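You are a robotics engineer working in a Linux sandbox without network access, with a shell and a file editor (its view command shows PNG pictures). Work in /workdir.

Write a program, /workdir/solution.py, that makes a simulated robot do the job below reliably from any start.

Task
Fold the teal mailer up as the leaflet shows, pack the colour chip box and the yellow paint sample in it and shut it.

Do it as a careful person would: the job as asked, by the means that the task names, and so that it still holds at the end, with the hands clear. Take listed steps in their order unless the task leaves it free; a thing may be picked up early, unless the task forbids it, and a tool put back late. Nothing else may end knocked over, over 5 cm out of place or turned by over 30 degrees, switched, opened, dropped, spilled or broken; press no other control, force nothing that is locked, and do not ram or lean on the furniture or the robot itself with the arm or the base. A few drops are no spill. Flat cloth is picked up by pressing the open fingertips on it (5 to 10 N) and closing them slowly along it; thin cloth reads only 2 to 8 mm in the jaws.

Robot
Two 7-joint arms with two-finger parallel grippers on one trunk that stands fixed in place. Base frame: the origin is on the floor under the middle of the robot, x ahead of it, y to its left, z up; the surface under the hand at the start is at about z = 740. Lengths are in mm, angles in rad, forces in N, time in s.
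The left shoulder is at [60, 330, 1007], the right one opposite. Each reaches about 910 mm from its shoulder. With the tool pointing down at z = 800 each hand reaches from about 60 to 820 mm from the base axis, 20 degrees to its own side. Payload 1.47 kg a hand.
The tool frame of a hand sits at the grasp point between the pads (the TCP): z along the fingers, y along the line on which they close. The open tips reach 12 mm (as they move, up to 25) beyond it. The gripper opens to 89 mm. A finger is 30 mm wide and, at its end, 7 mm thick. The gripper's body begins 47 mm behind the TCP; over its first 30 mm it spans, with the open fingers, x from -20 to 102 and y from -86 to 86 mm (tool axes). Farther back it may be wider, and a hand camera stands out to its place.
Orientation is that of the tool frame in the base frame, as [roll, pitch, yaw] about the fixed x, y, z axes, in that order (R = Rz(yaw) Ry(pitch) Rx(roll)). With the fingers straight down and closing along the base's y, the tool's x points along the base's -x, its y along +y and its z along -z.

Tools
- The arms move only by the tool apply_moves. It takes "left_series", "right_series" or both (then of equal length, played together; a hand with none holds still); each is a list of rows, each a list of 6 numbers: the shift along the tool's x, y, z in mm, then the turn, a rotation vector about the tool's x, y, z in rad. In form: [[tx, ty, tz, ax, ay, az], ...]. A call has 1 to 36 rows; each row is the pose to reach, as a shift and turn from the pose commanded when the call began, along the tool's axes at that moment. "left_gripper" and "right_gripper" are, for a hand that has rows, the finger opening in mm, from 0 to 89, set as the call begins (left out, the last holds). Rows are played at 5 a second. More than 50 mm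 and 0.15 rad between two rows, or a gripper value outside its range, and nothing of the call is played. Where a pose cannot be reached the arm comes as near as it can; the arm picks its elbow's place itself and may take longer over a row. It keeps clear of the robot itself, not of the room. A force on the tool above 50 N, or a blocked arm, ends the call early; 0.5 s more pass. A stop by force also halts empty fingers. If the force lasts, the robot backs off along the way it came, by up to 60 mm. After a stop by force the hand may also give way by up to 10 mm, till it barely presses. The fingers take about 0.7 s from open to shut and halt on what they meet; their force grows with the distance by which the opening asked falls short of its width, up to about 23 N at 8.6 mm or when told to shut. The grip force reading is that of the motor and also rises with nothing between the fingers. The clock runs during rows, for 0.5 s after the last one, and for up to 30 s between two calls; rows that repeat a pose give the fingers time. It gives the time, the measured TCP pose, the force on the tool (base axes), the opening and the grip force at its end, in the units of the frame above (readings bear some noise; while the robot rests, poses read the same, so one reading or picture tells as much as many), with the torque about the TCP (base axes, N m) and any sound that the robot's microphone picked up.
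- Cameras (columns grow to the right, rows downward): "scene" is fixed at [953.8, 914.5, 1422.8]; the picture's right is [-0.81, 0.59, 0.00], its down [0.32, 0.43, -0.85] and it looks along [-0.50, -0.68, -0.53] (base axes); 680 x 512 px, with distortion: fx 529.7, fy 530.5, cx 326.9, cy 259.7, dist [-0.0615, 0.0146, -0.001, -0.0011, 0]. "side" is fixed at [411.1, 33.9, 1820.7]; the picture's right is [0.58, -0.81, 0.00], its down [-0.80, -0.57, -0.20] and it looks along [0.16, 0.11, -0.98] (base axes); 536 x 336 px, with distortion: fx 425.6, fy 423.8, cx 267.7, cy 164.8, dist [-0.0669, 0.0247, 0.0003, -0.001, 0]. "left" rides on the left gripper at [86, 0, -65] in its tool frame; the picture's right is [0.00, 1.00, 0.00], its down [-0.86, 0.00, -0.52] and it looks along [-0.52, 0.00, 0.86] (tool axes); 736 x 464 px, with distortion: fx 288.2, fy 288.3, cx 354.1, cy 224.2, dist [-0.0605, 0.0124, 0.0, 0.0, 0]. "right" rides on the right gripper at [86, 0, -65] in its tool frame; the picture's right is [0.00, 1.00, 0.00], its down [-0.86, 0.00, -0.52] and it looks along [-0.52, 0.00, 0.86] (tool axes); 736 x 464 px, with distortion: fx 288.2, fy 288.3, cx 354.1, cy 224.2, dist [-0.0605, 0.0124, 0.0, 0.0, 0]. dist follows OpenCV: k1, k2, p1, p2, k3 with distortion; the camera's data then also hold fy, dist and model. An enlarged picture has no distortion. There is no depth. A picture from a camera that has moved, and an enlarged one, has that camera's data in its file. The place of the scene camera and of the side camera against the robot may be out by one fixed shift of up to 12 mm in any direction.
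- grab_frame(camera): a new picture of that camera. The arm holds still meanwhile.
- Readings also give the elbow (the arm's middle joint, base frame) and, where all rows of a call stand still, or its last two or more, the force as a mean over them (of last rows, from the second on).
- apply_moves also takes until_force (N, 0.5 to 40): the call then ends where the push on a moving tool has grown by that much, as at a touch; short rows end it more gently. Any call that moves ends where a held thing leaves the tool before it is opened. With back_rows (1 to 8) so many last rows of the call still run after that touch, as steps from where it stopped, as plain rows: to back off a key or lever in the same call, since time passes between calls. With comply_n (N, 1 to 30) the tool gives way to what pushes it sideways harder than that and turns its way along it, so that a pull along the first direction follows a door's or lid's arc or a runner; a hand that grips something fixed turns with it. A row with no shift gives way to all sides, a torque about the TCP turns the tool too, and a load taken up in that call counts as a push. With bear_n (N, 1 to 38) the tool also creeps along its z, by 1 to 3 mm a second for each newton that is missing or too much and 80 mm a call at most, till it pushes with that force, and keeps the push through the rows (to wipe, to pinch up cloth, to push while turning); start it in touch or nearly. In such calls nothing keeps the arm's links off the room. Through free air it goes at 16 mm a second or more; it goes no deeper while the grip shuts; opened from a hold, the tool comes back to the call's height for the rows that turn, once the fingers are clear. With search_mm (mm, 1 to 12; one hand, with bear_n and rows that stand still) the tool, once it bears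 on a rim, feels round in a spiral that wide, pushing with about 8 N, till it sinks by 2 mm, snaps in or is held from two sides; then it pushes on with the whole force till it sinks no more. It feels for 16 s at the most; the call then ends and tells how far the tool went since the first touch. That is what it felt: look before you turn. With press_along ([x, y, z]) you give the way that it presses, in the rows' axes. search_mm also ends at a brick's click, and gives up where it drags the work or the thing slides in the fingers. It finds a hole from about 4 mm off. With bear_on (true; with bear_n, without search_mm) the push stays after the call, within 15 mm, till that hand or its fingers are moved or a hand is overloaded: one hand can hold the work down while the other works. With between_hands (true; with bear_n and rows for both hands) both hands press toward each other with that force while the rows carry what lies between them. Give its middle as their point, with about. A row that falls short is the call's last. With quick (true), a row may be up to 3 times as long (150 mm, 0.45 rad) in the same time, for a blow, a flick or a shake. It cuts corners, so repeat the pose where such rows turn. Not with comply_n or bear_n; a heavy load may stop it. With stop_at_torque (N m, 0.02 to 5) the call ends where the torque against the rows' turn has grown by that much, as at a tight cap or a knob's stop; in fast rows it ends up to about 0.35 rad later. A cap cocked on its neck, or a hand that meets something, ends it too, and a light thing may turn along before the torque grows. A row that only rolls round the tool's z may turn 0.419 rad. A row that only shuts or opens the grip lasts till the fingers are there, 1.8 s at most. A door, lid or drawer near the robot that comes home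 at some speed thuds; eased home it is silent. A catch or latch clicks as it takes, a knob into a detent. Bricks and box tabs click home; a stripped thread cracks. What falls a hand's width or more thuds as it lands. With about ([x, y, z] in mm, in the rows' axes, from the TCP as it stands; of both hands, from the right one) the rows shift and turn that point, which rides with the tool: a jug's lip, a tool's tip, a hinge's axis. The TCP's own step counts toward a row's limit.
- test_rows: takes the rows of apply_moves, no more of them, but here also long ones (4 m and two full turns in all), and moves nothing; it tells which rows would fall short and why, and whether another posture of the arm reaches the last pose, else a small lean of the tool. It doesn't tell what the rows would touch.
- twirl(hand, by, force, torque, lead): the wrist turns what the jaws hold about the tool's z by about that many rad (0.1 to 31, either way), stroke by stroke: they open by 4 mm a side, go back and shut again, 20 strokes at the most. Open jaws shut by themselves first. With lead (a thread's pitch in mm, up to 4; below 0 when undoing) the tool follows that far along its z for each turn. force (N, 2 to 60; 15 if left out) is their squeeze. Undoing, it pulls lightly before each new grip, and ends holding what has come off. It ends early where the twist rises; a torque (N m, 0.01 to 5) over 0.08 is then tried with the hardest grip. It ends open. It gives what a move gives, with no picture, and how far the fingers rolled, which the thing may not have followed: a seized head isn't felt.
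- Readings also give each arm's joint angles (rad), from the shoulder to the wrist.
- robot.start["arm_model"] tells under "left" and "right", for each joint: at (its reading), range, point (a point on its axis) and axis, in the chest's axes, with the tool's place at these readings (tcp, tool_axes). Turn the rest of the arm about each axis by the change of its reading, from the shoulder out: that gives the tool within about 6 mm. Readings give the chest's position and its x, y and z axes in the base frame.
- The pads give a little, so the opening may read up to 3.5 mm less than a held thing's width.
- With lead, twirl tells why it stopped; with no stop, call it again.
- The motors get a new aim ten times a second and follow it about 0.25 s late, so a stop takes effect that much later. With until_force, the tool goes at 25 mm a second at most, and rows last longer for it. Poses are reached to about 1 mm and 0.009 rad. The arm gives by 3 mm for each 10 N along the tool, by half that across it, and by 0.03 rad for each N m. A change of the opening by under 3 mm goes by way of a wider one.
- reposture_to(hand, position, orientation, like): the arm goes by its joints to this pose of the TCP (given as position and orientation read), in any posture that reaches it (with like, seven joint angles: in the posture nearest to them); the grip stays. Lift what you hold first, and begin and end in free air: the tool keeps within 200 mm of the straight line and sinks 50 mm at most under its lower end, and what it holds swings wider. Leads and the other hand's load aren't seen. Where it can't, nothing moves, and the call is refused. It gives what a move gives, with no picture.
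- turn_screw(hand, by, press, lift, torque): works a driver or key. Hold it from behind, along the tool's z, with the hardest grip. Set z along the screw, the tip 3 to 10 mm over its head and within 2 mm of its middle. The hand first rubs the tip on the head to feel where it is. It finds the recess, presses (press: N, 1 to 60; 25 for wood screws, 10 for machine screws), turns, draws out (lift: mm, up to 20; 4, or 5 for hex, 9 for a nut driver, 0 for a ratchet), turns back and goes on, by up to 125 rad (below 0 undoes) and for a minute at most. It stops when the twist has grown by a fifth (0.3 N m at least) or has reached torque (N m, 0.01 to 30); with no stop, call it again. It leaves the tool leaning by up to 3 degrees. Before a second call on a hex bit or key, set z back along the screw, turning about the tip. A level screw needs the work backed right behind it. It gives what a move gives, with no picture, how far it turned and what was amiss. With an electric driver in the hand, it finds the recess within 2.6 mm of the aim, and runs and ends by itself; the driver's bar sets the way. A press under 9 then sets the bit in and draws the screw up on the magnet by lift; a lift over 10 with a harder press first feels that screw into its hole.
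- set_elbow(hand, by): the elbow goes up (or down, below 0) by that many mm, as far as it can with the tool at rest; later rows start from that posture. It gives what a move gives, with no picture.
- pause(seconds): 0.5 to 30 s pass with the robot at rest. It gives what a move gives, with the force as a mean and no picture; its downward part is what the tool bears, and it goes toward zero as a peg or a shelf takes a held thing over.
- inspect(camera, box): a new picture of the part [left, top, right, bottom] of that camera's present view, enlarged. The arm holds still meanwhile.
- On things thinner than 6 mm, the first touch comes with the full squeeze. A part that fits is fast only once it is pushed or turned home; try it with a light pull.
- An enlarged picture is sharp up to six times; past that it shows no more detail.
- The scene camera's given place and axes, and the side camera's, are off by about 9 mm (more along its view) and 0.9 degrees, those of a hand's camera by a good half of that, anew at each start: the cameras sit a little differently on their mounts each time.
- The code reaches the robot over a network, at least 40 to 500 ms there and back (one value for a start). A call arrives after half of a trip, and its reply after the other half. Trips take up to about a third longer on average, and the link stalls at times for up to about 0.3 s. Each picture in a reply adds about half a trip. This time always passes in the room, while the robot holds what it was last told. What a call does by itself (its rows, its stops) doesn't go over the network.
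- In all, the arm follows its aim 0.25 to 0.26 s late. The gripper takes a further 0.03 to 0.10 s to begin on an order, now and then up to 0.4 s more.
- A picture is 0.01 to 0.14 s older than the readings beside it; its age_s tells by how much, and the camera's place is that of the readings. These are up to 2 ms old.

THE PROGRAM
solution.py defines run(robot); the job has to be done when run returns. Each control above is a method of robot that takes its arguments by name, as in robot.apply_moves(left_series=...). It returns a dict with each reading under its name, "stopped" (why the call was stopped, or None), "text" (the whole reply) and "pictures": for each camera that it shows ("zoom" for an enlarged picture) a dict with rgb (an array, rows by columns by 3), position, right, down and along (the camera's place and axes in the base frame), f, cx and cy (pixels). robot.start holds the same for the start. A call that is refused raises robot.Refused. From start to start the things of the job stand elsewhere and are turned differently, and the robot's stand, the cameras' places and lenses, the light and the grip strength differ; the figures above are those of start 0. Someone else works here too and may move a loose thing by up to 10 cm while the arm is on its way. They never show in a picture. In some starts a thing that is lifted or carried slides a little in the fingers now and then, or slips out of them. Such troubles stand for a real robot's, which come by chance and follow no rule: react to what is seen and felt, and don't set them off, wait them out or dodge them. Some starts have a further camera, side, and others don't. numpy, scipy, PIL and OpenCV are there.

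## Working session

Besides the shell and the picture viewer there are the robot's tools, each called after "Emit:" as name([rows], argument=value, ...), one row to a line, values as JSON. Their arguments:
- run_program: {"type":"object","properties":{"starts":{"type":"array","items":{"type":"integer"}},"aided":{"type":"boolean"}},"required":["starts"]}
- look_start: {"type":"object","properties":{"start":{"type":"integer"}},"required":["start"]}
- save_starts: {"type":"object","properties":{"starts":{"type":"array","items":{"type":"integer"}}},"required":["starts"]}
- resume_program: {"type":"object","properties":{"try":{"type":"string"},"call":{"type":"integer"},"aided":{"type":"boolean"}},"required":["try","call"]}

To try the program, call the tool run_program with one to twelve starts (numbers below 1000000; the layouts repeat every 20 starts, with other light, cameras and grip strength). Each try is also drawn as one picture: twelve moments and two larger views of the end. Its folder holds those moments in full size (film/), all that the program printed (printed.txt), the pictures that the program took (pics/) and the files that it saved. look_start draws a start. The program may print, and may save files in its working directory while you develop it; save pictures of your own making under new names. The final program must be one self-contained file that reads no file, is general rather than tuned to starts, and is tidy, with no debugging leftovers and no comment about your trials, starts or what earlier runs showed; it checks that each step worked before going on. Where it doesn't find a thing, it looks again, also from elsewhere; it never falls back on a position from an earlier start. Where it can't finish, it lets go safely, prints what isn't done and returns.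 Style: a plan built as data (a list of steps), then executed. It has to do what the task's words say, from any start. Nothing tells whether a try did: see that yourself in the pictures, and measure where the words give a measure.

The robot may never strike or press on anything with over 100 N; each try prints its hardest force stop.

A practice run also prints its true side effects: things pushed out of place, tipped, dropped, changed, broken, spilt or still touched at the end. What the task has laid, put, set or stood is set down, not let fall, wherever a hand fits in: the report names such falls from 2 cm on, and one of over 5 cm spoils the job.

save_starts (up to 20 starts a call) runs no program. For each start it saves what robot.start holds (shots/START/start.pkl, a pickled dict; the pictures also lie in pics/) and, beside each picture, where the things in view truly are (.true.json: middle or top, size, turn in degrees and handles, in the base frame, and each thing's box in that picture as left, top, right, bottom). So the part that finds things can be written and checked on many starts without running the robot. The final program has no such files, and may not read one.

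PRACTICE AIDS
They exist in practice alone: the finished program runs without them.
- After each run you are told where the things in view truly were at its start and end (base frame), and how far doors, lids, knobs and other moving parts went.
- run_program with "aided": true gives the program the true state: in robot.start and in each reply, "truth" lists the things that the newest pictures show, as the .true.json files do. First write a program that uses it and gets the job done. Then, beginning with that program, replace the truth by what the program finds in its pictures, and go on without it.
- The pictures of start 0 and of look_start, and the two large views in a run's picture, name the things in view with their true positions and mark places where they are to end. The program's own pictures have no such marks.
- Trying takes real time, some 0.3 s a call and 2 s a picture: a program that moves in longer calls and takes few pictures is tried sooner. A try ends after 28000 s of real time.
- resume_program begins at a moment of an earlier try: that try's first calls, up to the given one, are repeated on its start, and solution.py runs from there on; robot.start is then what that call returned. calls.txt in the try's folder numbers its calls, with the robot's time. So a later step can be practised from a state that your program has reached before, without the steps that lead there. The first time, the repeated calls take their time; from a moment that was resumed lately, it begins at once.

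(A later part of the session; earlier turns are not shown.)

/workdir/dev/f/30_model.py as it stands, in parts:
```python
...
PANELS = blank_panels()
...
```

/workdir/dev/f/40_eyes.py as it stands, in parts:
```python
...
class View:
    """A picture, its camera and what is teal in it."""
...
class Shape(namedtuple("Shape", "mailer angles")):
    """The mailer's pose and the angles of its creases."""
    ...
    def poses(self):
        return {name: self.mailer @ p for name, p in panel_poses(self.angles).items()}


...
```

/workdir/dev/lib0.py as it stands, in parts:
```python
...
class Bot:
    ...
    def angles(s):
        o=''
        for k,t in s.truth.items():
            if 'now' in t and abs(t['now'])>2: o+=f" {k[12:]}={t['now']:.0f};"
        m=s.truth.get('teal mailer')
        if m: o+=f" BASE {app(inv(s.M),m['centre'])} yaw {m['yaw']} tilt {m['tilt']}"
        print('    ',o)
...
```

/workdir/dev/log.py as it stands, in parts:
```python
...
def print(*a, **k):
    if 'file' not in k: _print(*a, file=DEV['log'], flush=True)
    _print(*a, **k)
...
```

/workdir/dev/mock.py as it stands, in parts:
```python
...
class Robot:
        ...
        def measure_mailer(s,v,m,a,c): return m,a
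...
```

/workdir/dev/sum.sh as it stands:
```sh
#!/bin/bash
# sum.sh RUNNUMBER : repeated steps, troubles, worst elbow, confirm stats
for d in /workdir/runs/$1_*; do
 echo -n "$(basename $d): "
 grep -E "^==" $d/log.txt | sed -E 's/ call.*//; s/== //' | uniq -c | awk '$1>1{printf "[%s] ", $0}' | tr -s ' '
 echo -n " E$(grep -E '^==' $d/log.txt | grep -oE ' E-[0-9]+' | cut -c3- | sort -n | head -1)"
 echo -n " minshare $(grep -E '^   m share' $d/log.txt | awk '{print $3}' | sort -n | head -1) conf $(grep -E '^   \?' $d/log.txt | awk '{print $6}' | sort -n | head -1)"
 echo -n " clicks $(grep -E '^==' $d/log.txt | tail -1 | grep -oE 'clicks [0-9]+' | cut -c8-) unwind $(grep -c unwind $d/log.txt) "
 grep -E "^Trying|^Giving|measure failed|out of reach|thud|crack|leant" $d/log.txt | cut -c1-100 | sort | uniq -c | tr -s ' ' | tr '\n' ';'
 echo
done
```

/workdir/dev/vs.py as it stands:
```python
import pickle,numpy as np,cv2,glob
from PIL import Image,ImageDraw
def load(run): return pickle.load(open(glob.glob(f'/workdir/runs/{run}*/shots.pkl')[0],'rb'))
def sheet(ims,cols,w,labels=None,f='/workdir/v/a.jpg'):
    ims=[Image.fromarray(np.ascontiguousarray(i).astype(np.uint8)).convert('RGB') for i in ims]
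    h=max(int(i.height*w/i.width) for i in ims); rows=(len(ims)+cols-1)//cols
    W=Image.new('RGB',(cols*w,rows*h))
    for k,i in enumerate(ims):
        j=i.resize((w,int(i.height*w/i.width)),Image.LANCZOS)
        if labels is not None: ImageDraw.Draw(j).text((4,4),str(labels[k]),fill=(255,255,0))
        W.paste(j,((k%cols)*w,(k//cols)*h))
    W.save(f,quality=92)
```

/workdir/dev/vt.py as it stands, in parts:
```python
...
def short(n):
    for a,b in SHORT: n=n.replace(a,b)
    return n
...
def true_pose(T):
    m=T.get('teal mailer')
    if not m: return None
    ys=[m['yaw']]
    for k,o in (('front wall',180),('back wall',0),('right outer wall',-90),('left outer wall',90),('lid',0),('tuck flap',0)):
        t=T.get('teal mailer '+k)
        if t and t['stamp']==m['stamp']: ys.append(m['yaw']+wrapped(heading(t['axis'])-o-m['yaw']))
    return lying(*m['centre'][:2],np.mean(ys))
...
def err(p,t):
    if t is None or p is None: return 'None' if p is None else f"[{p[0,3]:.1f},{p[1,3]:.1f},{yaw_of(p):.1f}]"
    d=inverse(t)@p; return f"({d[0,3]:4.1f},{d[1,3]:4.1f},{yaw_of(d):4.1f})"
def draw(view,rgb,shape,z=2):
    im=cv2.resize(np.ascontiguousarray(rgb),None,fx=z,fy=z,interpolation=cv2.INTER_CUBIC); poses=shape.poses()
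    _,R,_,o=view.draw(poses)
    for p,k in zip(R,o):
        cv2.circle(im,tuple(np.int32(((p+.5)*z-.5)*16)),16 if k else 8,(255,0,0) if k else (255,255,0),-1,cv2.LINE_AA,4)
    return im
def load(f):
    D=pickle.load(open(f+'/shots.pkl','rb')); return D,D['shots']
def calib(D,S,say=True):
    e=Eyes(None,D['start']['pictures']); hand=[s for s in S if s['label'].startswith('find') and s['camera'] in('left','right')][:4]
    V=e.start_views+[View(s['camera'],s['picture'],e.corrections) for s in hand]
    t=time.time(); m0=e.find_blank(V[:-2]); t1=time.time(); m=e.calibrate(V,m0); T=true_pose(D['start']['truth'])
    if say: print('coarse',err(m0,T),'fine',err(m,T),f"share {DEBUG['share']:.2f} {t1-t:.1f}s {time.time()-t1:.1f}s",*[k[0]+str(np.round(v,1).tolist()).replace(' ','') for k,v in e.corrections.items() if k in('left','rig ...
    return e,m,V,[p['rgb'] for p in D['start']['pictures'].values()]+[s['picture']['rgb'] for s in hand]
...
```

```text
truly, parts that move: teal mailer right inner wall turns from 90 (shut) to 0 (open) degrees: -0 at the start, -0 to 109.7 on the way, 87 at the end; teal mailer right wall top turns from 90 (shut) to 0 (open) degrees: -0 at the start, -0 to 98 on the way, 92.3 at the end; teal mailer right outer wall turns from 90 (shut) to 0 (open) degrees: -0 at the start, -0 to 90.4 on the way, 89.5 at the end; teal mailer right front ear turns from 90 (shut) to 0 (open) degrees: -0 at the start, -16.6 to 165.9 on the way, 89.4 at the end; teal mailer right back ear turns from 90 (shut) to 0 (open) degrees: 0 at the start, -41.1 to 160.5 on the way, 89.5 at the end; teal mailer right lid wing turns from 90 (shut) to 0 (open) degrees: 0 at the start, 0 to 172 on the way, 91.3 at the end; teal mailer left front ear turns from 90 (shut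) to 0 (open) degrees: -0 at the start, -16.6 to 160.5 on the way, 89.4 at the end; teal mailer front wall turns from 90 (shut) to 0 (open) degrees: 0 at the start, 0 to 144.4 on the way, 86 at the end
The mailer is folded, packed and shut.

start 143: the program ran to its end; ended at 825 s after 423 calls; force stops 0; side effects: none; picture: runs/061_start143/film.png
truly, at the start (base frame, mm): teal mailer middle [657.0, 97.0, 741.0], turned 67.0 degrees; colour chip box middle [489.0, -320.0, 748.0], turned -144.0 degrees; teal mailer inside top [653.0, 99.0, 743.0], turned 67.0 degrees; yellow paint sample middle [530.0, 342.0, 750.0], turned -61.0 degrees; teal mailer tuck flap middle [440.0, 189.0, 741.0], turned to -0.0 degrees (shut 90.0, open 0.0); teal mailer lid middle [509.0, 160.0, 741.0], turned to -0.0 degrees (shut 90.0, open 0.0); teal mailer right lid wing middle [545.0, 246.0, 741.0], turned to 0.0 degrees (shut 90.0, open 0.0); teal mailer left lid wing middle [473.0, 74.0, 741.0], turned to 0.0 degrees (shut 90.0, open 0.0); teal mailer back wall middle [582.0, 129.0, 741.0], turned to -0.0 degrees (shut 90.0, open 0.0); teal mailer left inner wall middle [588.0, -67.0, 741.0], turned to -0.0 degrees (shut 90.0, open 0.0); teal mailer right back ear middle [624.0, 222.0, 741.0], turned to 0.0 degrees (shut 90.0, open 0.0); teal mailer left back ear middle [544.0, 34.0, 741.0], turned to 0.0 degrees (shut 90.0, open 0.0); teal mailer left wall top middle [600.0, -37.0, 741.0], turned to -0.0 degrees (shut 90.0, open 0.0); teal mailer left outer wall middle [613.0, -7.0, 741.0], turned to -0.0 degrees (shut 90.0, open 0.0); teal mailer right outer wall middle [701.0, 201.0, 741.0], turned to -0.0 degrees (shut 90.0, open 0.0); teal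 mailer right wall top middle [714.0, 231.0, 741.0], turned to -0.0 degrees (shut 90.0, open 0.0)
truly, at the end (base frame, mm): teal mailer middle [525.0, 41.0, 741.0], turned 91.0 degrees; teal mailer left wall top middle [525.0, -39.0, 801.0], turned to 89.1 degrees (shut 90.0, open 0.0); teal mailer right wall top middle [524.0, 121.0, 800.0], turned to 91.4 degrees (shut 90.0, open 0.0); teal mailer right front ear middle [554.0, 121.0, 770.0], turned to 89.4 degrees (shut 90.0, open 0.0); teal mailer left front ear middle [555.0, -39.0, 770.0], turned to 89.4 degrees (shut 90.0, open 0.0); teal mailer left outer wall middle [526.0, -43.0, 771.0], turned to 89.5 degrees (shut 90.0, open 0.0); teal mailer right outer wall middle [524.0, 125.0, 771.0], turned to 89.5 degrees (shut 90.0, open 0.0); teal mailer left lid wing middle [524.0, -31.0, 777.0], turned to 89.0 degrees (shut 90.0, open 0.0); teal mailer right lid wing middle [523.0, 113.0, 777.0], turned to 89.0 degrees (shut 90.0, open 0.0); teal mailer left inner wall middle [525.0, -35.0, 772.0], turned to 90.2 degrees (shut 90.0, open 0.0); teal mailer right inner wall middle [524.0, 117.0, 772.0], turned to 87.9 degrees (shut 90.0, open 0.0); teal mailer lid middle [524.0, 41.0, 798.0], turned to 91.3 degrees (shut 90.0, open 0.0); teal mailer front wall middle [577.0, 42.0, 771.0], turned to 87.9 degrees (shut 90.0, open 0.0); teal mailer tuck flap middle [574.0, 42.0, 770.0], turned to 88.2 degrees (shut 90.0, open 0.0); teal mailer back wall middle [474.0, 41.0, 771.0], turned to 91.3 degrees (shut 90.0, open 0.0); mailer leaflet middle [943.0, 52.0, 873.0], turned -75.0 degrees
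truly, parts that move: teal mailer tuck flap turns from 90 (shut) to 0 (open) degrees: -0 at the start, -0.1 to 121.2 on the way, 88.2 at the end; teal mailer lid turns from 90 (shut) to 0 (open) degrees: -0 at the start, -31.8 to 91.4 on the way, 91.3 at the end; teal mailer right lid wing turns from 90 (shut) to 0 (open) degrees: 0 at the start, 0 to 169.2 on the way, 89 at the end; teal mailer left lid wing turns from 90 (shut) to 0 (open) degrees: 0 at the start, 0 to 170 on the way, 89 at the end; teal mailer back wall turns from 90 (shut) to 0 (open) degrees: -0 at the start, -0 to 152.7 on the way, 91.3 at the end; teal mailer left inner wall turns from 90 (shut) to 0 (open) degrees: -0 at the start, -0 to 108.4 on the way, 90.2 at the end; teal mailer right back ear turns from 90 (shut) to 0 (open) degrees: 0 at the start, -40.5 to 154.7 on the way, 89.5 at the end; teal mailer left back ear turns from 90 (shut) to 0 (open) degrees: 0 at the start, -40.5 to 161.5 on the way, 89.5 at the end
Trying to pack the yellow paint sample: it slipped out of the fingers.
The mailer is folded, packed and shut.
```

```bash
cd /workdir; dev/sum.sh 061; cat runs/061_start122/log.txt | cut -c1-200; awk '/^== fold the tuck/{p=1} p' runs/061_start130/log.txt | sed 's/\.0\b//g; s/, /,/g' | cut -c1-170 | head -48
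```

```text
061_start120:  E-371 minshare 0.78 conf 0.54 clicks 2 unwind 0 
061_start121:  E-417 minshare 0.67 conf 0.57 clicks 2 unwind 0 
061_start122:  E minshare  conf  clicks  unwind 0  1 ! 12 measure failed, share 0.28; 1 ! 20 measure failed, share 0.33; 1 Giving up: the mailer is not to be seen.;
061_start123: [ 2 fold in the left ears]  E-403 minshare 0.64 conf 0.54 clicks 2 unwind 1 
061_start125:  E-527 minshare 0.75 conf 0.46 clicks 2 unwind 0 
061_start127:  E-446 minshare 0.76 conf 0.53 clicks 2 unwind 0 
061_start128:  E-400 minshare 0.77 conf 0.55 clicks 2 unwind 0 
061_start130:  E-394 minshare 0.76 conf 0.63 clicks 2 unwind 0  1 Trying to shut the lid: stopped in row 4 (left hand): the force on the tool passed its limit at 50 N;
061_start131:  E-388 minshare 0.68 conf 0.59 clicks 2 unwind 0 
061_start133:  E-394 minshare 0.71 conf 0.45 clicks 2 unwind 0 
061_start140:  E-369 minshare 0.70 conf 0.53 clicks 2 unwind 0 
061_start143: [ 2 pack the yellow paint sample]  E-427 minshare 0.71 conf 0.53 clicks 2 unwind 1  1 Trying to pack the yellow paint sample: it slipped out of the fingers.;
  6 fly<stand_by L[-130.7, 43.6, 185.6] F[-0.1, -0.7, -0.7] w0.0 q6=1.2 R[225.3, -20.6, 186.2] F[-0.4, -1.1, 0.5] w0.0 q6=1.2 E-325
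  7 fly<stand_by L[-137.3, 61.4, 154.0] F[0.6, -0.1, 0.3] w0.0 q6=1.4 R[235.5, -3.1, 154.4] F[-0.2, 0.4, -0.6] w0.0 q6=1.3 E-363
  8 fly<stand_by L[-137.4, 63.5, 150.2] F[-0.0, 0.9, 0.0] w0.0 q6=1.4 R[237.9, -2.0, 149.9] F[0.3, 0.5, -0.7] w0.0 q6=1.3 E-369
   ! 12 measure failed, share 0.28
  13 fly<survey L[-132.4, 56.1, 219.2] F[-0.4, -0.1, -0.9] w0.0 q6=1.4 R[226.6, -17.3, 218.8] F[-0.0, 0.3, 0.5] w0.0 q6=1.3 E-332
  14 fly<survey L[-128.8, 38.8, 216.0] F[0.7, 0.7, 0.1] w0.0 q6=1.1 R[215.4, -31.9, 216.2] F[-0.1, -0.1, -0.4] w0.0 q6=1.1 E-310
  15 fly<survey L[-127.7, 36.0, 215.7] F[0.4, -0.7, -0.3] w0.0 q6=1.1 R[214.3, -34.4, 217.1] F[0.6, 0.3, -0.4] w0.0 q6=1.1 E-308
  18 fly<stand_by L[-131.9, 50.1, 219.2] F[-0.1, 0.5, 1.0] w0.0 q6=1.3 R[223.3, -24.0, 218.0] F[0.3, -0.4, 0.0] w0.0 q6=1.2 E-327
  19 fly<stand_by L[-136.9, 66.0, 222.6] F[0.4, -0.3, 0.1] w0.0 q6=1.5 R[234.3, -10.9, 222.8] F[-0.8, 0.7, -0.2] w0.0 q6=1.4 E-361
  20 fly<stand_by L[-136.8, 67.7, 150.4] F[-0.3, 0.2, 0.0] w0.0 q6=1.4 R[235.2, -8.0, 151.0] F[-0.5, -0.3, 0.5] w0.0 q6=1.3 E-368
   ! 20 measure failed, share 0.33
Giving up: the mailer is not to be seen.
Not done: find the mailer and the goods; move the goods out of the way; bring the front wall within reach; fold up the front wall; fold up the back wall; fold in the right ears; fold in the left ears;
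== fold the tuck flap call 339 t=605 cpu=44 E-345 clicks 2 M(530.2,39.1,90.1) FW=89 BW=90 lid=-11 tuck=52 Lfe=90 Lbe=90 Lh1=90 Lh2=90 Lh3=90 Lwing=90 Rfe=90 Rbe=90 Rh1=90
   true M(533,39,90) Rwing=89 Rbe=89 Lh3=90 lid=-8 Lh2=89 BW=87 Lfe=89 Rh1=90 Rh2=91 Rh3=88 Lh1=90 tuck=51 Lbe=89 FW=88 Rfe=89 Lwing=90 | (525,79,5) (531,17,-180)
  340 hold_rim<shut_lid R[-55.5,-54.2,71.2] F[0.2,0.5,-0.1] w0 q6=0.8 E-316
  341 touch<hold_rim R[-55.5,-54.4,66.5] F[-0.2,-0.4,0] w0 q6=0.8 E-315
  342 hold_rim<shut_lid R[-55.5,-54.9,66.3] F[-0.8,0.7,7.4] w0 q6=0.8 E-316
   ? 343 hold_rim left share 0.76 moved(-1.1,-1.3,0.2) seen err(-1,1.5,0.3) believed err(0.1,2.8,0.1) cpu 0.4
  344 fly<shut_lid L[121.5,4.4,243.8] F[-0.2,-0.2,0.8] w71.9 q6=1.1 R[-55.4,-55,66.3] F[0.2,1,6.7] w0 q6=0.8 E-316
  345 fly<shut_lid L[38.1,43.2,241.1] F[0.2,0.4,0.5] w71.9 q6=0.6 R[-55.4,-54.9,66.3] F[0.3,1.4,6.1] w0 q6=0.8 E-316
  346 fly<shut_lid L[0.3,61.3,232.3] F[-0.6,-0.7,0.9] w71.9 q6=0.6 R[-55.4,-54.7,66.3] F[-0.1,1.4,6.1] w0 q6=0.8 E-316
  347 shut_lid L[-1.5,-22.3,141.4] F[-0.2,1.5,3.4] w71.9 q6=0.7 R[-55.6,-55.3,66.3] F[0.1,-0.5,5.7] w0 q6=0.8 E-316
  348 shut_lid L[-0.4,-24.5,136.3] F[0.5,1.7,1.3] w48.5 q6=0.7 R[-56.3,-56.7,66.3] F[0.5,-2,5.2] w0 q6=0.8 E-320
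  349 shut_lid L[-0.4,-21.5,124.3] F[1.4,-0.6,2.4] w48.5 q6=1 R[-56.3,-55.7,66.4] F[-1.3,0.9,7.2] w0 q6=0.8 E-318
  350 release_rim<shut_lid R[-151.3,-53,100.4] F[-1.1,0.1,-0.7] w0 q6=1 E-343
  351 shut_lid R[-114.4,105.5,64.3] F[0.2,0.3,0.2] w0 q6=0.9 E-325
  352 shut_lid R[4.6,68.3,37.1] F[0.8,-1.3,0.2] w0 q6=0.8 E-290
  353 shut_lid L[-0.1,-22.1,99.3] F[-1.7,-1.8,2.6] w48.5 q6=1.3 E-289
  354 shut_lid L[-0.2,-10.1,89.3] F[0.8,-3.4,2.9] w48.9 q6=1.2 R[4.3,69.5,37.4] F[-0.6,2.8,0.5] w0 q6=0.8 E-293
  355 shut_lid L[0,-19.8,76.3] F[0.7,-1.5,1.7] w48.9 q6=1.5 E-293
  356 shut_lid L[-0.8,-18.2,73.6] F[-0.6,1.4,3.9] w49.3 q6=1.4 E-293
  357 shut_lid L[-0.6,-21.3,71.2] F[0.3,1.6,5.3] w49.3 q6=1.3 E-290
  358 shut_lid L[-0.6,-23.1,72.3] F[0.4,1.1,10.2] w50.8 q6=1.1 E-292
  359 shut_lid L[-0.6,-25,74.3] F[1.7,-2.3,17.2] w51.5 q6=1 E-292
   ! 360 stopped in row 4 (left hand): the force on the tool passed its limit at 50 N (the readings are from after the stop); the commanded pose is now the measured one
  360 shut_lid L[-0.6,-21.3,64.1] F[-0.1,0.8,2.1] w48 q6=0.9 E-292
Trying to shut the lid: stopped in row 4 (left hand): the force on the tool passed its limit at 50 N (the readings are from after the stop); the commanded pose is now the
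  361 let_go<clear_hands L[-0.6,-20.8,63.9] F[-0.5,-0.6,2.5] w48 q6=0.9 E-291
  362 clear_hands L[-1.4,-10.1,134.2] F[-0.4,-0.1,-0.4] w48 q6=1 E-291
  363 let_go<clear_hands R[4.5,68.5,37.3] F[0.2,0.1,-0.2] w0 q6=0.8 E-291
  364 clear_hands R[-45.1,91,73.1] F[0.7,0.6,0] w0 q6=0.8 E-305
  365 fly<stand_by L[78.7,-18.9,236] F[0.2,-0,-0.4] w0 q6=1.2 E-305
   elbow left [ 217.  465. 1221.] [ 161.  356. 1284.]  [-0.3 -0.5 -0.1] time_s: 660.7 left_position: [549.1,124.9,998.9] left_orientation: [2.942,0.261,0.841]
  367 fly<stand_by L[170.3,-27.3,240.6] F[-0.7,-0.5,0.3] w0 q6=1.3 E-305
   elbow left [ 193.  451. 1241.] [ 192.  382. 1266.]  [0.1 0.  0. ] time_s: 664.6 left_position: [562.3,224.7,998.8] left_orientation: [2.458,0.253,-0.011
  369 fly<stand_by L[191.1,-26.8,149.5] F[0,0.7,-0.4] w0 q6=1.3 E-305
  370 fly<stand_by R[-148.2,4,245.9] F[0.3,0.1,-0.9] w0 q6=1.2 E-331
  371 fly<stand_by R[-188.1,-28.1,150.1] F[0.5,0.8,0.6] w0 q6=1.3 E-345
   m share 0.83 err(-0.3,2.2,0.2) cpu 2 lid+7
== shut the lid call 375 t=672 cpu=47 E-345 clicks 2 M(528.8,40.7,90.2) FW=87 BW=92 lid=98 tuck=86 Lfe=90 Lbe=90 Lh1=90 Lh2=90 Lh3=90 Lwing=91 Rfe=90 Rbe=90 Rh1=90 Rh2=90
   true M(531,41,90) Rwing=89 Rbe=90 Lh3=91 lid=91 Lh2=89 BW=91 Lfe=89 Rh1=90 Rh2=90 Rh3=89 Lh1=90 tuck=88 Lbe=90 FW=86 Rfe=89 Lwing=90 | (525,83,6) (530,18,180)
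The mailer is folded,packed and shut.
```

```bash
cd /workdir && cat dev/vt.py | head -70; cat runs/061_start122/calls.txt | head -22; ls runs/061_start122/pics | grep png
```

```text
"""offline vision test: vt.py RUN... ; env D=1 draws"""
import sys,os,glob,time,pickle; sys.path.insert(0,'/workdir/dev')
import numpy as np, cv2
from vs import sheet
exec(''.join(open(f).read() for f in sorted(glob.glob('/workdir/dev/f/[1-4]*.py'))))
SHORT = (('outer wall', 'h1'), ('wall top', 'h2'), ('inner wall', 'h3'), ('front ear', 'fe'), ('back ear', 'be'), ('front wall', 'FW'), ('back wall', 'BW'), ('tuck flap', 'tuck'), ('left ', 'L'), ('right ', 'R'))
def short(n):
    for a,b in SHORT: n=n.replace(a,b)
    return n
def our_name(n): return n[12:].replace('lid wing','wing').replace('left','@').replace('right','left').replace('@','right')
def true_pose(T):
    m=T.get('teal mailer')
    if not m: return None
    ys=[m['yaw']]
    for k,o in (('front wall',180),('back wall',0),('right outer wall',-90),('left outer wall',90),('lid',0),('tuck flap',0)):
        t=T.get('teal mailer '+k)
        if t and t['stamp']==m['stamp']: ys.append(m['yaw']+wrapped(heading(t['axis'])-o-m['yaw']))
    return lying(*m['centre'][:2],np.mean(ys))
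def true_angles(s): return {our_name(k):t['now'] for k,t in s['truth'].items() if 'now' in t and t['stamp']==s['moves']}
def err(p,t):
    if t is None or p is None: return 'None' if p is None else f"[{p[0,3]:.1f},{p[1,3]:.1f},{yaw_of(p):.1f}]"
    d=inverse(t)@p; return f"({d[0,3]:4.1f},{d[1,3]:4.1f},{yaw_of(d):4.1f})"
def draw(view,rgb,shape,z=2):
    im=cv2.resize(np.ascontiguousarray(rgb),None,fx=z,fy=z,interpolation=cv2.INTER_CUBIC); poses=shape.poses()
    _,R,_,o=view.draw(poses)
    for p,k in zip(R,o):
        cv2.circle(im,tuple(np.int32(((p+.5)*z-.5)*16)),16 if k else 8,(255,0,0) if k else (255,255,0),-1,cv2.LINE_AA,4)
    return im
def load(f):
    D=pickle.load(open(f+'/shots.pkl','rb')); return D,D['shots']
def calib(D,S,say=True):
    e=Eyes(None,D['start']['pictures']); hand=[s for s in S if s['label'].startswith('find') and s['camera'] in('left','right')][:4]
    V=e.start_views+[View(s['camera'],s['picture'],e.corrections) for s in hand]
    t=time.time(); m0=e.find_blank(V[:-2]); t1=time.time(); m=e.calibrate(V,m0); T=true_pose(D['start']['truth'])
    if say: print('coarse',err(m0,T),'fine',err(m,T),f"share {DEBUG['share']:.2f} {t1-t:.1f}s {time.time()-t1:.1f}s",*[k[0]+str(np.round(v,1).tolist()).replace(' ','') for k,v in e.corrections.items() if k in('left','right')])
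    return e,m,V,[p['rgb'] for p in D['start']['pictures'].values()]+[s['picture']['rgb'] for s in hand]
def surveys(S):
    for i in range(4,len(S)-1):
        if S[i]['camera']=='left' and S[i+1]['camera']=='right' and S[i]['moves']==S[i+1]['moves']: yield i
def creases_of(l):
    s=LEFT if 'left' in l else RIGHT
    for k,v in (('up the front',['front wall']),('up the back',['back wall']),('ears',[named('front ear',s),named('back ear',s)]),('side wall',[named(p,s) for p in("outer wall","wall top","inner wall")]),('wing',[named('wing',s)]),('tuck',['tuck flap']),('shut',['lid'])):
        if k in l: return v
    return []
if __name__=='__main__':
  for r in sys.argv[1:]:
    for f in sorted(glob.glob(f'/workdir/runs/{r}*')):
        D,S=load(f); print(f[14:],end=' '); e,m,V,rgbs=calib(D,S); ims=[]; lab=[]
        if os.environ.get('C'):
            if os.environ.get('D'): sheet([draw(v,r,Shape(m,dict.fromkeys(PANELS,0.))) for v,r in zip(V,rgbs)],2,900)
            continue
        for i in surveys(S):
            V=[View(s['camera'],s['picture'],e.corrections) for s in S[i:i+2]]; t=time.time()
            sh=e.measure_mailer(V,S[i]['mailer'],S[i]['angles'],creases_of(S[i]['label']))
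            sc=S[i+2] if i+2<len(S) and S[i+2]['camera']=='scene' else S[i+1]; A=true_angles(sc)
            print(f"{i:3d} {S[i]['label'][-14:]:14s}",err(sh.mailer,true_pose(sc['truth'])),f"{DEBUG['share']:.2f} {time.time()-t:.1f}s",' '.join(f"{short(k)}={v:.0f}"+(f"({v-A[k]:+.0f})" if k in A else '') for k,v in sh.angles.items() if (k in A and abs(v-A[k])>3.5) or k in ('back wall','lid') or k in creases_of(S[i]['label']) or (k not in A and abs(v-S[i]['angles'][k])>3.5)))
            if str(i) in os.environ.get('D','').split(','): ims+=[draw(v,s['picture']['rgb'],sh) for v,s in zip(V,S[i:i+2])]; lab+=[i,i+1]
        if ims: sheet(ims,2,900,lab)
1 5.9 s reposture_to
2 11.2 s reposture_to
3 13.0 s apply_moves
4 13.1 s grab_frame
5 13.3 s grab_frame
6 17.1 s apply_moves
7 19.5 s apply_moves
8 20.6 s apply_moves
9 20.7 s grab_frame
10 20.9 s grab_frame
11 25.8 s grab_frame
12 26.1 s grab_frame
13 42.8 s apply_moves
14 45.2 s apply_moves
15 46.3 s apply_moves
16 46.4 s grab_frame
17 46.6 s grab_frame
18 49.9 s apply_moves
19 53.1 s apply_moves
20 54.3 s apply_moves
000_left.png
000_right.png
000_scene.png
000_side.png
006_left.png
007_right.png
012_left.png
013_right.png
014_left.png
016_right.png
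021_left.png
022_right.png
```

```bash
cd /workdir && cat > /tmp/t1.py <<'E'
import sys; sys.argv=['x']
exec(open('/workdir/dev/vt.py').read().split("if __name__")[0])
DEBUG={}
_r=refine
def refine(*a,**k):
    r=_r(*a,**k); DEBUG['share']=r[1]; print('   refine',err(r[0].mailer,T),round(r[1],2),{short(k):round(v) for k,v in r[0].angles.items() if abs(v)>3}); return r
D,S=load('/workdir/runs/061_start122'); T=true_pose(D['start']['truth'])
e,m,V,rgbs=calib(D,S)
print({k:np.round(v,2).tolist() for k,v in e.corrections.items()})
W=[View(s['camera'],s['picture'],e.corrections) for s in S[4:6]]
try: e.measure_mailer(W,m,dict.fromkeys(PANELS,0.),())
except Trouble as t: print(t)
sheet([draw(v,r,Shape(m,dict.fromkeys(PANELS,0.))) for v,r in list(zip(V,rgbs))],3,620)
E
python3 /tmp/t1.py
```

```text
   refine ( 2.8, 0.2, 0.1) 0.56 {}
coarse ( 2.2, 5.7,-1.6) fine ( 2.8, 0.2, 0.1) share 0.56 1.1s 4.0s r[1.4,2.1,-15.5,-0.1,-0.8,-0.7] l[-0.0,0.0,-0.0,-0.0,-0.0,0.0]
{'scene': [4.63, 0.45, -7.39, -0.26, 0.39, 0.51], 'right': [1.39, 2.1, -15.53, -0.06, -0.81, -0.73], 'left': [-0.0, 0.0, -0.0, -0.0, -0.0, 0.0], 'side': [-0.9, -1.1, 6.12, 0.57, -0.13, 0.06]}
   refine ( 4.6,-0.0, 0.2) 0.42 {}
   refine ( 4.7, 0.0, 0.1) 0.42 {}
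   refine ( 5.0, 0.3, 0.1) 0.4 {'BW': -4, 'lid': 64, 'Rwing': -7}
   refine ( 5.3, 0.2, 0.2) 0.28 {'lid': 64, 'Rbe': 102, 'Rh1': 75, 'Rh2': 102, 'Rh3': 82, 'Rwing': -7}
the mailer is not to be seen
```

View /workdir/v/a.jpg

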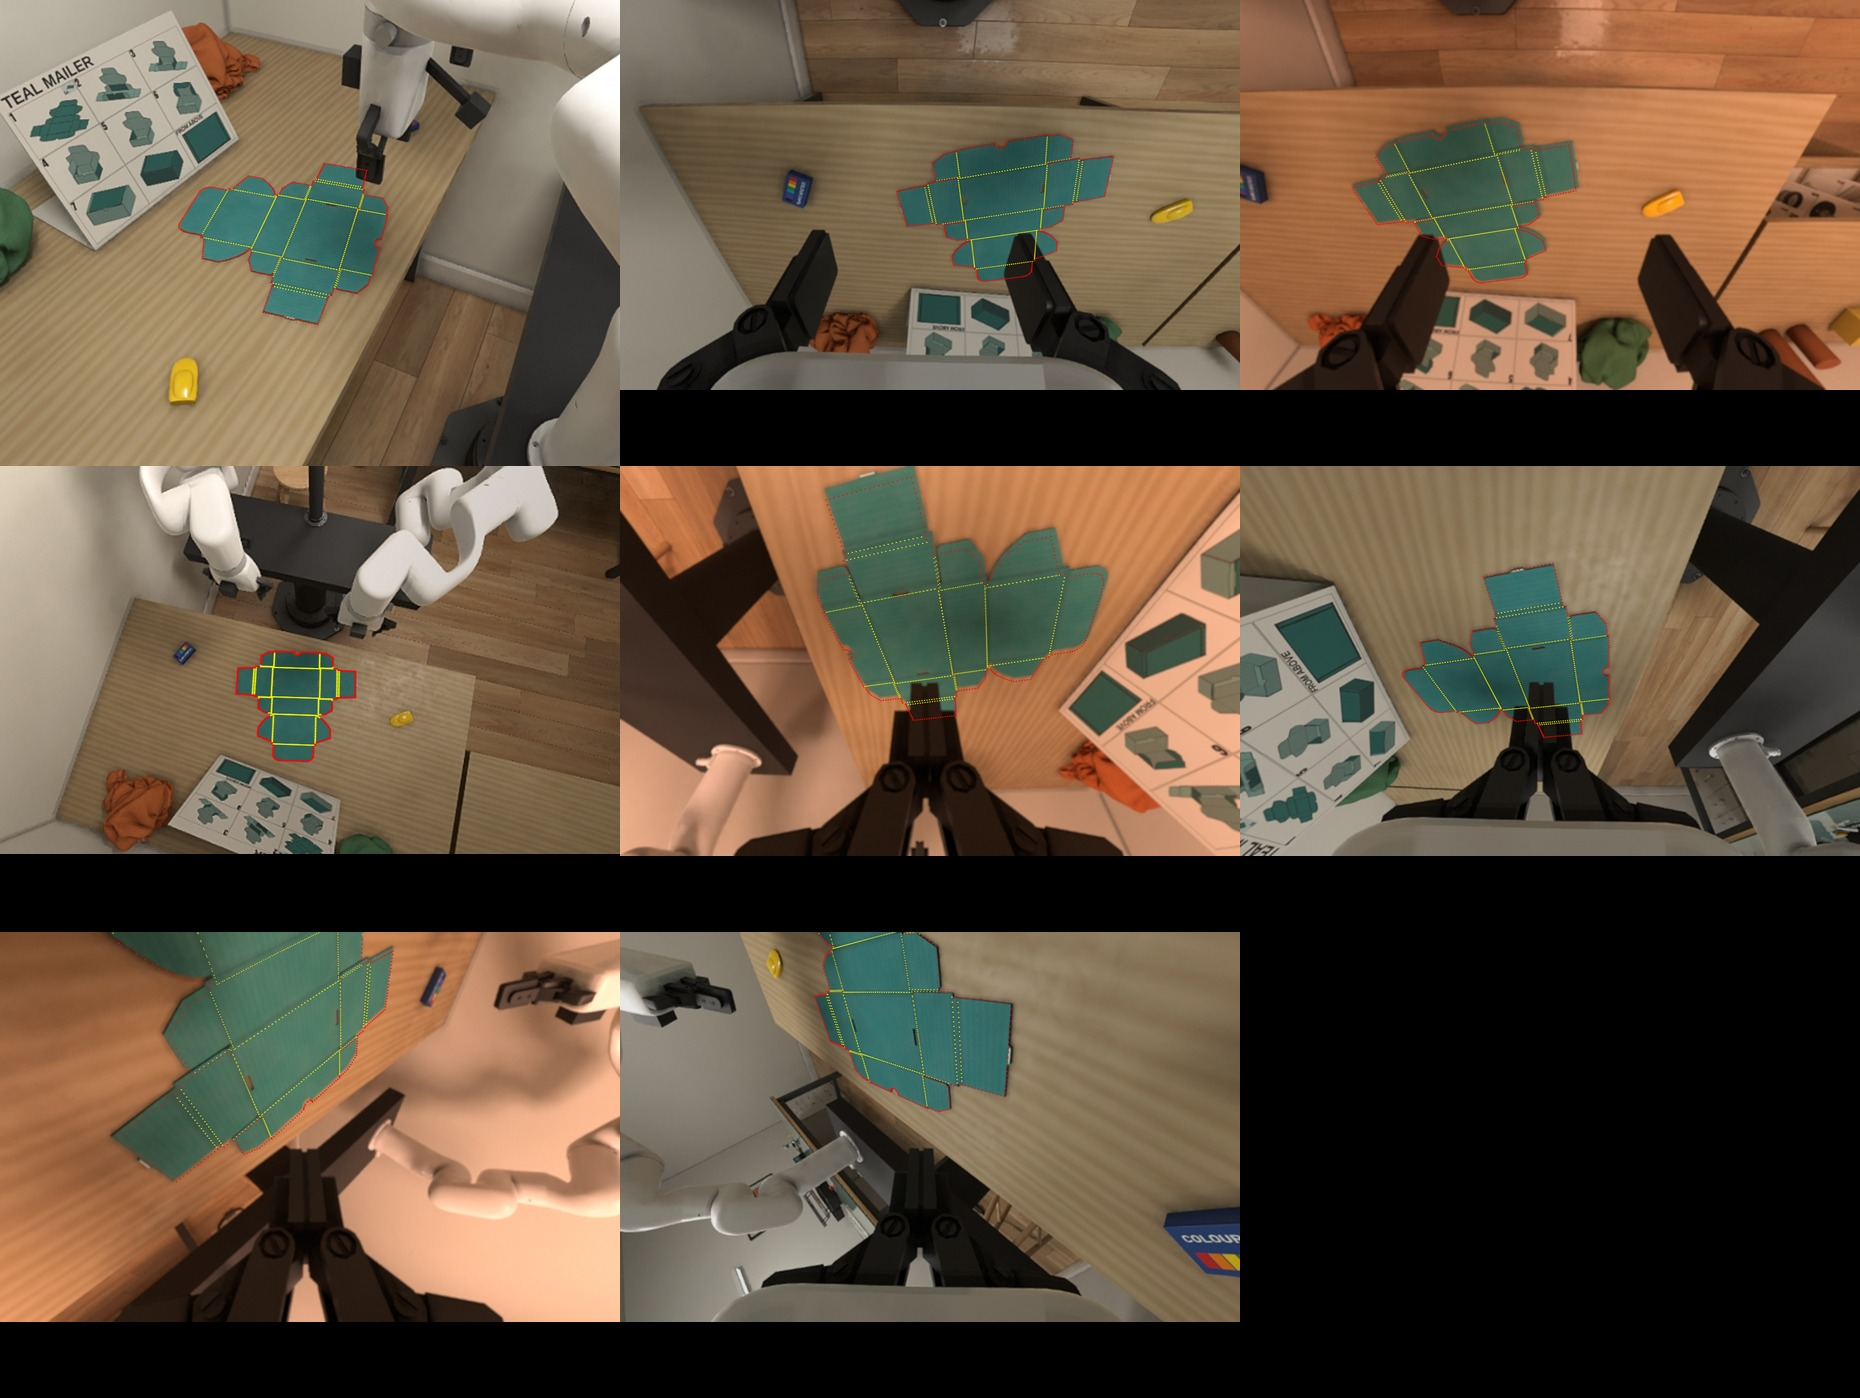

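```bash
cd /workdir && cat > dev/col.py <<'E'
import sys; sys.argv=['x']
exec(open('/workdir/dev/vt.py').read().split("if __name__")[0])
rows=[]
for f in sorted(glob.glob('/workdir/runs/05[169]*')+glob.glob('/workdir/runs/061*')):
    try: D,S=load(f)
    except Exception as ex: continue
    T=true_pose(D['start']['truth']); corr=defaultdict(lambda: np.zeros(6))
    pics=[(c,p) for c,p in D['start']['pictures'].items()]+[(s['camera'],s['picture']) for s in S[:4]]
    o={}
    for c,p in pics:
        v=View(c,p,corr); sil=v.draw(Shape(T,dict.fromkeys(PANELS,0.)).poses())[0]
        inner=cv2.erode(sil,np.ones((13,13)))>0; ring=(cv2.dilate(sil,np.ones((41,41)))>0)&(cv2.dilate(sil,np.ones((21,21)))==0)
        if inner.sum()<500: continue
        a=np.median(p['rgb'][inner],axis=0); b=np.median(p['rgb'][ring],axis=0); m=p['rgb'].reshape(-1,3).mean(0)
        o.setdefault(c,[]).append((a,b,m))
    for c,l in o.items():
        for k,(a,b,m) in enumerate(l): rows.append((f[-12:],c,k,*a,*b,*m))
pickle.dump(rows,open('/tmp/rows.pkl','wb'))
E
python3 dev/col.py; python3 - <<'E'
import pickle,numpy as np
R=pickle.load(open('/tmp/rows.pkl','rb'))
A=np.array([r[3:] for r in R]); a,b,m=A[:,:3],A[:,3:6],A[:,6:]
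sc=(np.minimum(a[:,1],a[:,2])-a[:,0])/(a.sum(1)+15); sb=(np.minimum(b[:,1],b[:,2])-b[:,0])/(b.sum(1)+15)
print(len(R),'teal score pct',np.percentile(sc,[0,1,5,25,50,75,95,100]).round(3),'table',np.percentile(sb,[0,5,50,95,99,100]).round(3))
for n,x in (('teal',a),('table',b),('mean',m)):
    print(n,'ln r/g',np.percentile(np.log(x[:,0]/x[:,1]),[0,5,50,95,100]).round(2),'ln b/g',np.percentile(np.log(x[:,2]/x[:,1]),[0,5,50,95,100]).round(2),'g',np.percentile(x[:,1],[0,5,50,95,100]))
for n,x in (('teal/table',a/b),('teal/mean',a/m)):
    print(n,'ln r/g',np.percentile(np.log(x[:,0]/x[:,1]),[0,5,50,95,100]).round(2),'ln b/g',np.percentile(np.log(x[:,2]/x[:,1]),[0,5,50,95,100]).round(2))
for i in list(np.argsort(sc)[:14])+list(np.argsort(-sb)[:8]): print(R[i][:3],a[i],b[i],m[i].round(),sc[i].round(3),sb[i].round(3))
E
```

```text
280 teal score pct [0.044 0.11  0.145 0.16  0.171 0.188 0.2   0.219] table [-0.279 -0.173 -0.143 -0.1   -0.077 -0.044]
teal ln r/g [-0.85 -0.75 -0.68 -0.62 -0.37] ln b/g [-0.22 -0.1  -0.05  0.03  0.09] g [ 82.    93.   112.   136.05 152.  ]
table ln r/g [-0.01  0.1   0.16  0.21  0.44] ln b/g [-0.48 -0.36 -0.3  -0.21 -0.15] g [ 91.   105.95 127.   151.   167.  ]
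mean ln r/g [-0.19 -0.08  0.05  0.13  0.38] ln b/g [-0.42 -0.27 -0.17 -0.09 -0.04] g [ 75.9885565  100.20569115 114.91751498 134.21505646 152.0994776 ]
teal/table ln r/g [-0.91 -0.88 -0.84 -0.8  -0.77] ln b/g [0.19 0.22 0.25 0.28 0.31]
teal/mean ln r/g [-0.88 -0.8  -0.74 -0.61 -0.53] ln b/g [0.06 0.08 0.13 0.2  0.25]
('061_start122', 'left', 1) [65. 94. 76.] [183. 120.  74.] [133. 100.  72.] 0.044 -0.278
('061_start122', 'left', 0) [63. 93. 75.] [166. 107.  67.] [142.  98.  64.] 0.049 -0.279
('061_start122', 'left', 2) [ 78. 115.  94.] [167. 108.  68.] [147. 113.  83.] 0.053 -0.277
('059_start112', 'side', 0) [ 57. 101.  90.] [149. 119.  83.] [156. 137. 112.] 0.125 -0.18
('059_start119', 'side', 0) [ 61. 113. 100.] [162. 132.  90.] [145. 131. 103.] 0.135 -0.18
('059_start114', 'side', 0) [ 57. 104.  94.] [145. 123.  86.] [138. 125. 102.] 0.137 -0.16
('061_start123', 'scene', 0) [ 61. 113. 101.] [165. 136.  98.] [129. 111.  85.] 0.138 -0.162
('061_start123', 'right', 1) [ 58. 109.  98.] [176. 147. 105.] [126. 114.  88.] 0.143 -0.16
('059_start114', 'right', 0) [52. 97. 88.] [148. 118.  82.] [127. 110.  84.] 0.143 -0.182
('059_start119', 'scene', 0) [ 62. 117. 105.] [170. 141.  99.] [153. 139. 114.] 0.144 -0.167
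('s/051_start0', 'side', 0) [ 58. 107.  98.] [149. 120.  85.] [131. 111.  86.] 0.144 -0.173
('059_start114', 'right', 2) [ 67. 123. 113.] [175. 143. 100.] [117. 124. 104.] 0.145 -0.173
('061_start123', 'right', 2) [ 74. 138. 125.] [194. 164. 121.] [144. 132. 106.] 0.145 -0.148
('059_start114', 'right', 1) [ 71. 132. 120.] [176. 142.  99.] [115. 114.  94.] 0.145 -0.178
('s/056_start7', 'right', 2) [ 53. 124. 134.] [136. 137. 118.] [101. 117. 111.] 0.218 -0.044
('s/056_start7', 'right', 1) [ 55. 129. 139.] [149. 148. 125.] [101. 115. 109.] 0.219 -0.055
('s/056_start7', 'right', 0) [ 58. 135. 147.] [145. 143. 119.] [113. 123. 111.] 0.217 -0.062
('061_start143', 'right', 2) [ 61. 127. 132.] [164. 150. 127.] [121. 120. 109.] 0.197 -0.081
('061_start140', 'right', 2) [ 55. 116. 117.] [115. 111.  88.] [108. 111.  99.] 0.201 -0.082
('061_start143', 'left', 2) [ 56. 121. 127.] [128. 118.  98.] [109. 122. 116.] 0.204 -0.084
('059_start117', 'left', 2) [ 60. 126. 133.] [140. 129. 105.] [112. 113. 105.] 0.198 -0.09
('061_start143', 'left', 0) [ 52. 115. 121.] [135. 125. 101.] [117. 115.  98.] 0.208 -0.09
```

```bash
cd /workdir && df -h . | tail -1; du -sh shots runs; ls shots/3 shots/3/pics
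```

```text
/dev/vda        252G  6.8G   75G   9% /
100M	shots
5.4G	runs
shots/3:
pics
start.pkl

shots/3/pics:
000_left.json
000_left.png
000_left.true.json
000_right.json
000_right.png
000_right.true.json
000_scene.json
000_scene.png
000_scene.true.json
000_side.json
000_side.png
000_side.true.json
```

Emit:
save_starts(starts=[300,301,302,303,304,305,306,307,308,309,310,311,312,313,314,315,316,317,318,319])

```text
shots/300: start.pkl, pics/000_scene.true.json, pics/000_right.true.json, pics/000_left.true.json, pics/000_side.true.json
shots/301: start.pkl, pics/000_scene.true.json, pics/000_right.true.json, pics/000_left.true.json, pics/000_side.true.json
shots/302: start.pkl, pics/000_scene.true.json, pics/000_right.true.json, pics/000_left.true.json, pics/000_side.true.json
shots/303: start.pkl, pics/000_scene.true.json, pics/000_right.true.json, pics/000_left.true.json, pics/000_side.true.json
shots/304: start.pkl, pics/000_scene.true.json, pics/000_right.true.json, pics/000_left.true.json, pics/000_side.true.json
shots/305: start.pkl, pics/000_scene.true.json, pics/000_right.true.json, pics/000_left.true.json, pics/000_side.true.json
shots/306: start.pkl, pics/000_scene.true.json, pics/000_right.true.json, pics/000_left.true.json, pics/000_side.true.json
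shots/307: start.pkl, pics/000_scene.true.json, pics/000_right.true.json, pics/000_left.true.json, pics/000_side.true.json
shots/308: start.pkl, pics/000_scene.true.json, pics/000_right.true.json, pics/000_left.true.json, pics/000_side.true.json
shots/309: start.pkl, pics/000_scene.true.json, pics/000_right.true.json, pics/000_left.true.json, pics/000_side.true.json
shots/310: start.pkl, pics/000_scene.true.json, pics/000_right.true.json, pics/000_left.true.json, pics/000_side.true.json
shots/311: start.pkl, pics/000_scene.true.json, pics/000_right.true.json, pics/000_left.true.json, pics/000_side.true.json
shots/312: start.pkl, pics/000_scene.true.json, pics/000_right.true.json, pics/000_left.true.json, pics/000_side.true.json
shots/313: start.pkl, pics/000_scene.true.json, pics/000_right.true.json, pics/000_left.true.json, pics/000_side.true.json
shots/314: start.pkl, pics/000_scene.true.json, pics/000_right.true.json, pics/000_left.true.json, pics/000_side.true.json
shots/315: start.pkl, pics/000_scene.true.json, pics/000_right.true.json, pics/000_left.true.json, pics/000_side.true.json
shots/316: start.pkl, pics/000_scene.true.json, pics/000_right.true.json, pics/000_left.true.json, pics/000_side.true.json
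shots/317: start.pkl, pics/000_scene.true.json, pics/000_right.true.json, pics/000_left.true.json, pics/000_side.true.json
shots/318: start.pkl, pics/000_scene.true.json, pics/000_right.true.json, pics/000_left.true.json, pics/000_side.true.json
shots/319: start.pkl, pics/000_scene.true.json, pics/000_right.true.json, pics/000_left.true.json, pics/000_side.true.json
```

Emit:
save_starts(starts=[320,321,322,323,324,325,326,327,328,329,330,331,332,333,334,335,336,337,338,339])

```text
shots/320: start.pkl, pics/000_scene.true.json, pics/000_right.true.json, pics/000_left.true.json, pics/000_side.true.json
shots/321: start.pkl, pics/000_scene.true.json, pics/000_right.true.json, pics/000_left.true.json, pics/000_side.true.json
shots/322: start.pkl, pics/000_scene.true.json, pics/000_right.true.json, pics/000_left.true.json, pics/000_side.true.json
shots/323: start.pkl, pics/000_scene.true.json, pics/000_right.true.json, pics/000_left.true.json, pics/000_side.true.json
shots/324: start.pkl, pics/000_scene.true.json, pics/000_right.true.json, pics/000_left.true.json, pics/000_side.true.json
shots/325: start.pkl, pics/000_scene.true.json, pics/000_right.true.json, pics/000_left.true.json, pics/000_side.true.json
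shots/326: start.pkl, pics/000_scene.true.json, pics/000_right.true.json, pics/000_left.true.json, pics/000_side.true.json
shots/327: start.pkl, pics/000_scene.true.json, pics/000_right.true.json, pics/000_left.true.json, pics/000_side.true.json
shots/328: start.pkl, pics/000_scene.true.json, pics/000_right.true.json, pics/000_left.true.json, pics/000_side.true.json
shots/329: start.pkl, pics/000_scene.true.json, pics/000_right.true.json, pics/000_left.true.json, pics/000_side.true.json
shots/330: start.pkl, pics/000_scene.true.json, pics/000_right.true.json, pics/000_left.true.json, pics/000_side.true.json
shots/331: start.pkl, pics/000_scene.true.json, pics/000_right.true.json, pics/000_left.true.json, pics/000_side.true.json
shots/332: start.pkl, pics/000_scene.true.json, pics/000_right.true.json, pics/000_left.true.json, pics/000_side.true.json
shots/333: start.pkl, pics/000_scene.true.json, pics/000_right.true.json, pics/000_left.true.json, pics/000_side.true.json
shots/334: start.pkl, pics/000_scene.true.json, pics/000_right.true.json, pics/000_left.true.json, pics/000_side.true.json
shots/335: start.pkl, pics/000_scene.true.json, pics/000_right.true.json, pics/000_left.true.json, pics/000_side.true.json
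shots/336: start.pkl, pics/000_scene.true.json, pics/000_right.true.json, pics/000_left.true.json, pics/000_side.true.json
shots/337: start.pkl, pics/000_scene.true.json, pics/000_right.true.json, pics/000_left.true.json, pics/000_side.true.json
shots/338: start.pkl, pics/000_scene.true.json, pics/000_right.true.json, pics/000_left.true.json, pics/000_side.true.json
shots/339: start.pkl, pics/000_scene.true.json, pics/000_right.true.json, pics/000_left.true.json, pics/000_side.true.json
```

Emit:
save_starts(starts=[340,341,342,343,344,345,346,347,348,349,350,351,352,353,354,355,356,357,358,359])

```text
shots/340: start.pkl, pics/000_scene.true.json, pics/000_right.true.json, pics/000_left.true.json, pics/000_side.true.json
shots/341: start.pkl, pics/000_scene.true.json, pics/000_right.true.json, pics/000_left.true.json, pics/000_side.true.json
shots/342: start.pkl, pics/000_scene.true.json, pics/000_right.true.json, pics/000_left.true.json, pics/000_side.true.json
shots/343: start.pkl, pics/000_scene.true.json, pics/000_right.true.json, pics/000_left.true.json, pics/000_side.true.json
shots/344: start.pkl, pics/000_scene.true.json, pics/000_right.true.json, pics/000_left.true.json, pics/000_side.true.json
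shots/345: start.pkl, pics/000_scene.true.json, pics/000_right.true.json, pics/000_left.true.json, pics/000_side.true.json
shots/346: start.pkl, pics/000_scene.true.json, pics/000_right.true.json, pics/000_left.true.json, pics/000_side.true.json
shots/347: start.pkl, pics/000_scene.true.json, pics/000_right.true.json, pics/000_left.true.json, pics/000_side.true.json
shots/348: start.pkl, pics/000_scene.true.json, pics/000_right.true.json, pics/000_left.true.json, pics/000_side.true.json
shots/349: start.pkl, pics/000_scene.true.json, pics/000_right.true.json, pics/000_left.true.json, pics/000_side.true.json
shots/350: start.pkl, pics/000_scene.true.json, pics/000_right.true.json, pics/000_left.true.json, pics/000_side.true.json
shots/351: start.pkl, pics/000_scene.true.json, pics/000_right.true.json, pics/000_left.true.json, pics/000_side.true.json
shots/352: start.pkl, pics/000_scene.true.json, pics/000_right.true.json, pics/000_left.true.json, pics/000_side.true.json
shots/353: start.pkl, pics/000_scene.true.json, pics/000_right.true.json, pics/000_left.true.json, pics/000_side.true.json
shots/354: start.pkl, pics/000_scene.true.json, pics/000_right.true.json, pics/000_left.true.json, pics/000_side.true.json
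shots/355: start.pkl, pics/000_scene.true.json, pics/000_right.true.json, pics/000_left.true.json, pics/000_side.true.json
shots/356: start.pkl, pics/000_scene.true.json, pics/000_right.true.json, pics/000_left.true.json, pics/000_side.true.json
shots/357: start.pkl, pics/000_scene.true.json, pics/000_right.true.json, pics/000_left.true.json, pics/000_side.true.json
shots/358: start.pkl, pics/000_scene.true.json, pics/000_right.true.json, pics/000_left.true.json, pics/000_side.true.json
shots/359: start.pkl, pics/000_scene.true.json, pics/000_right.true.json, pics/000_left.true.json, pics/000_side.true.json
```

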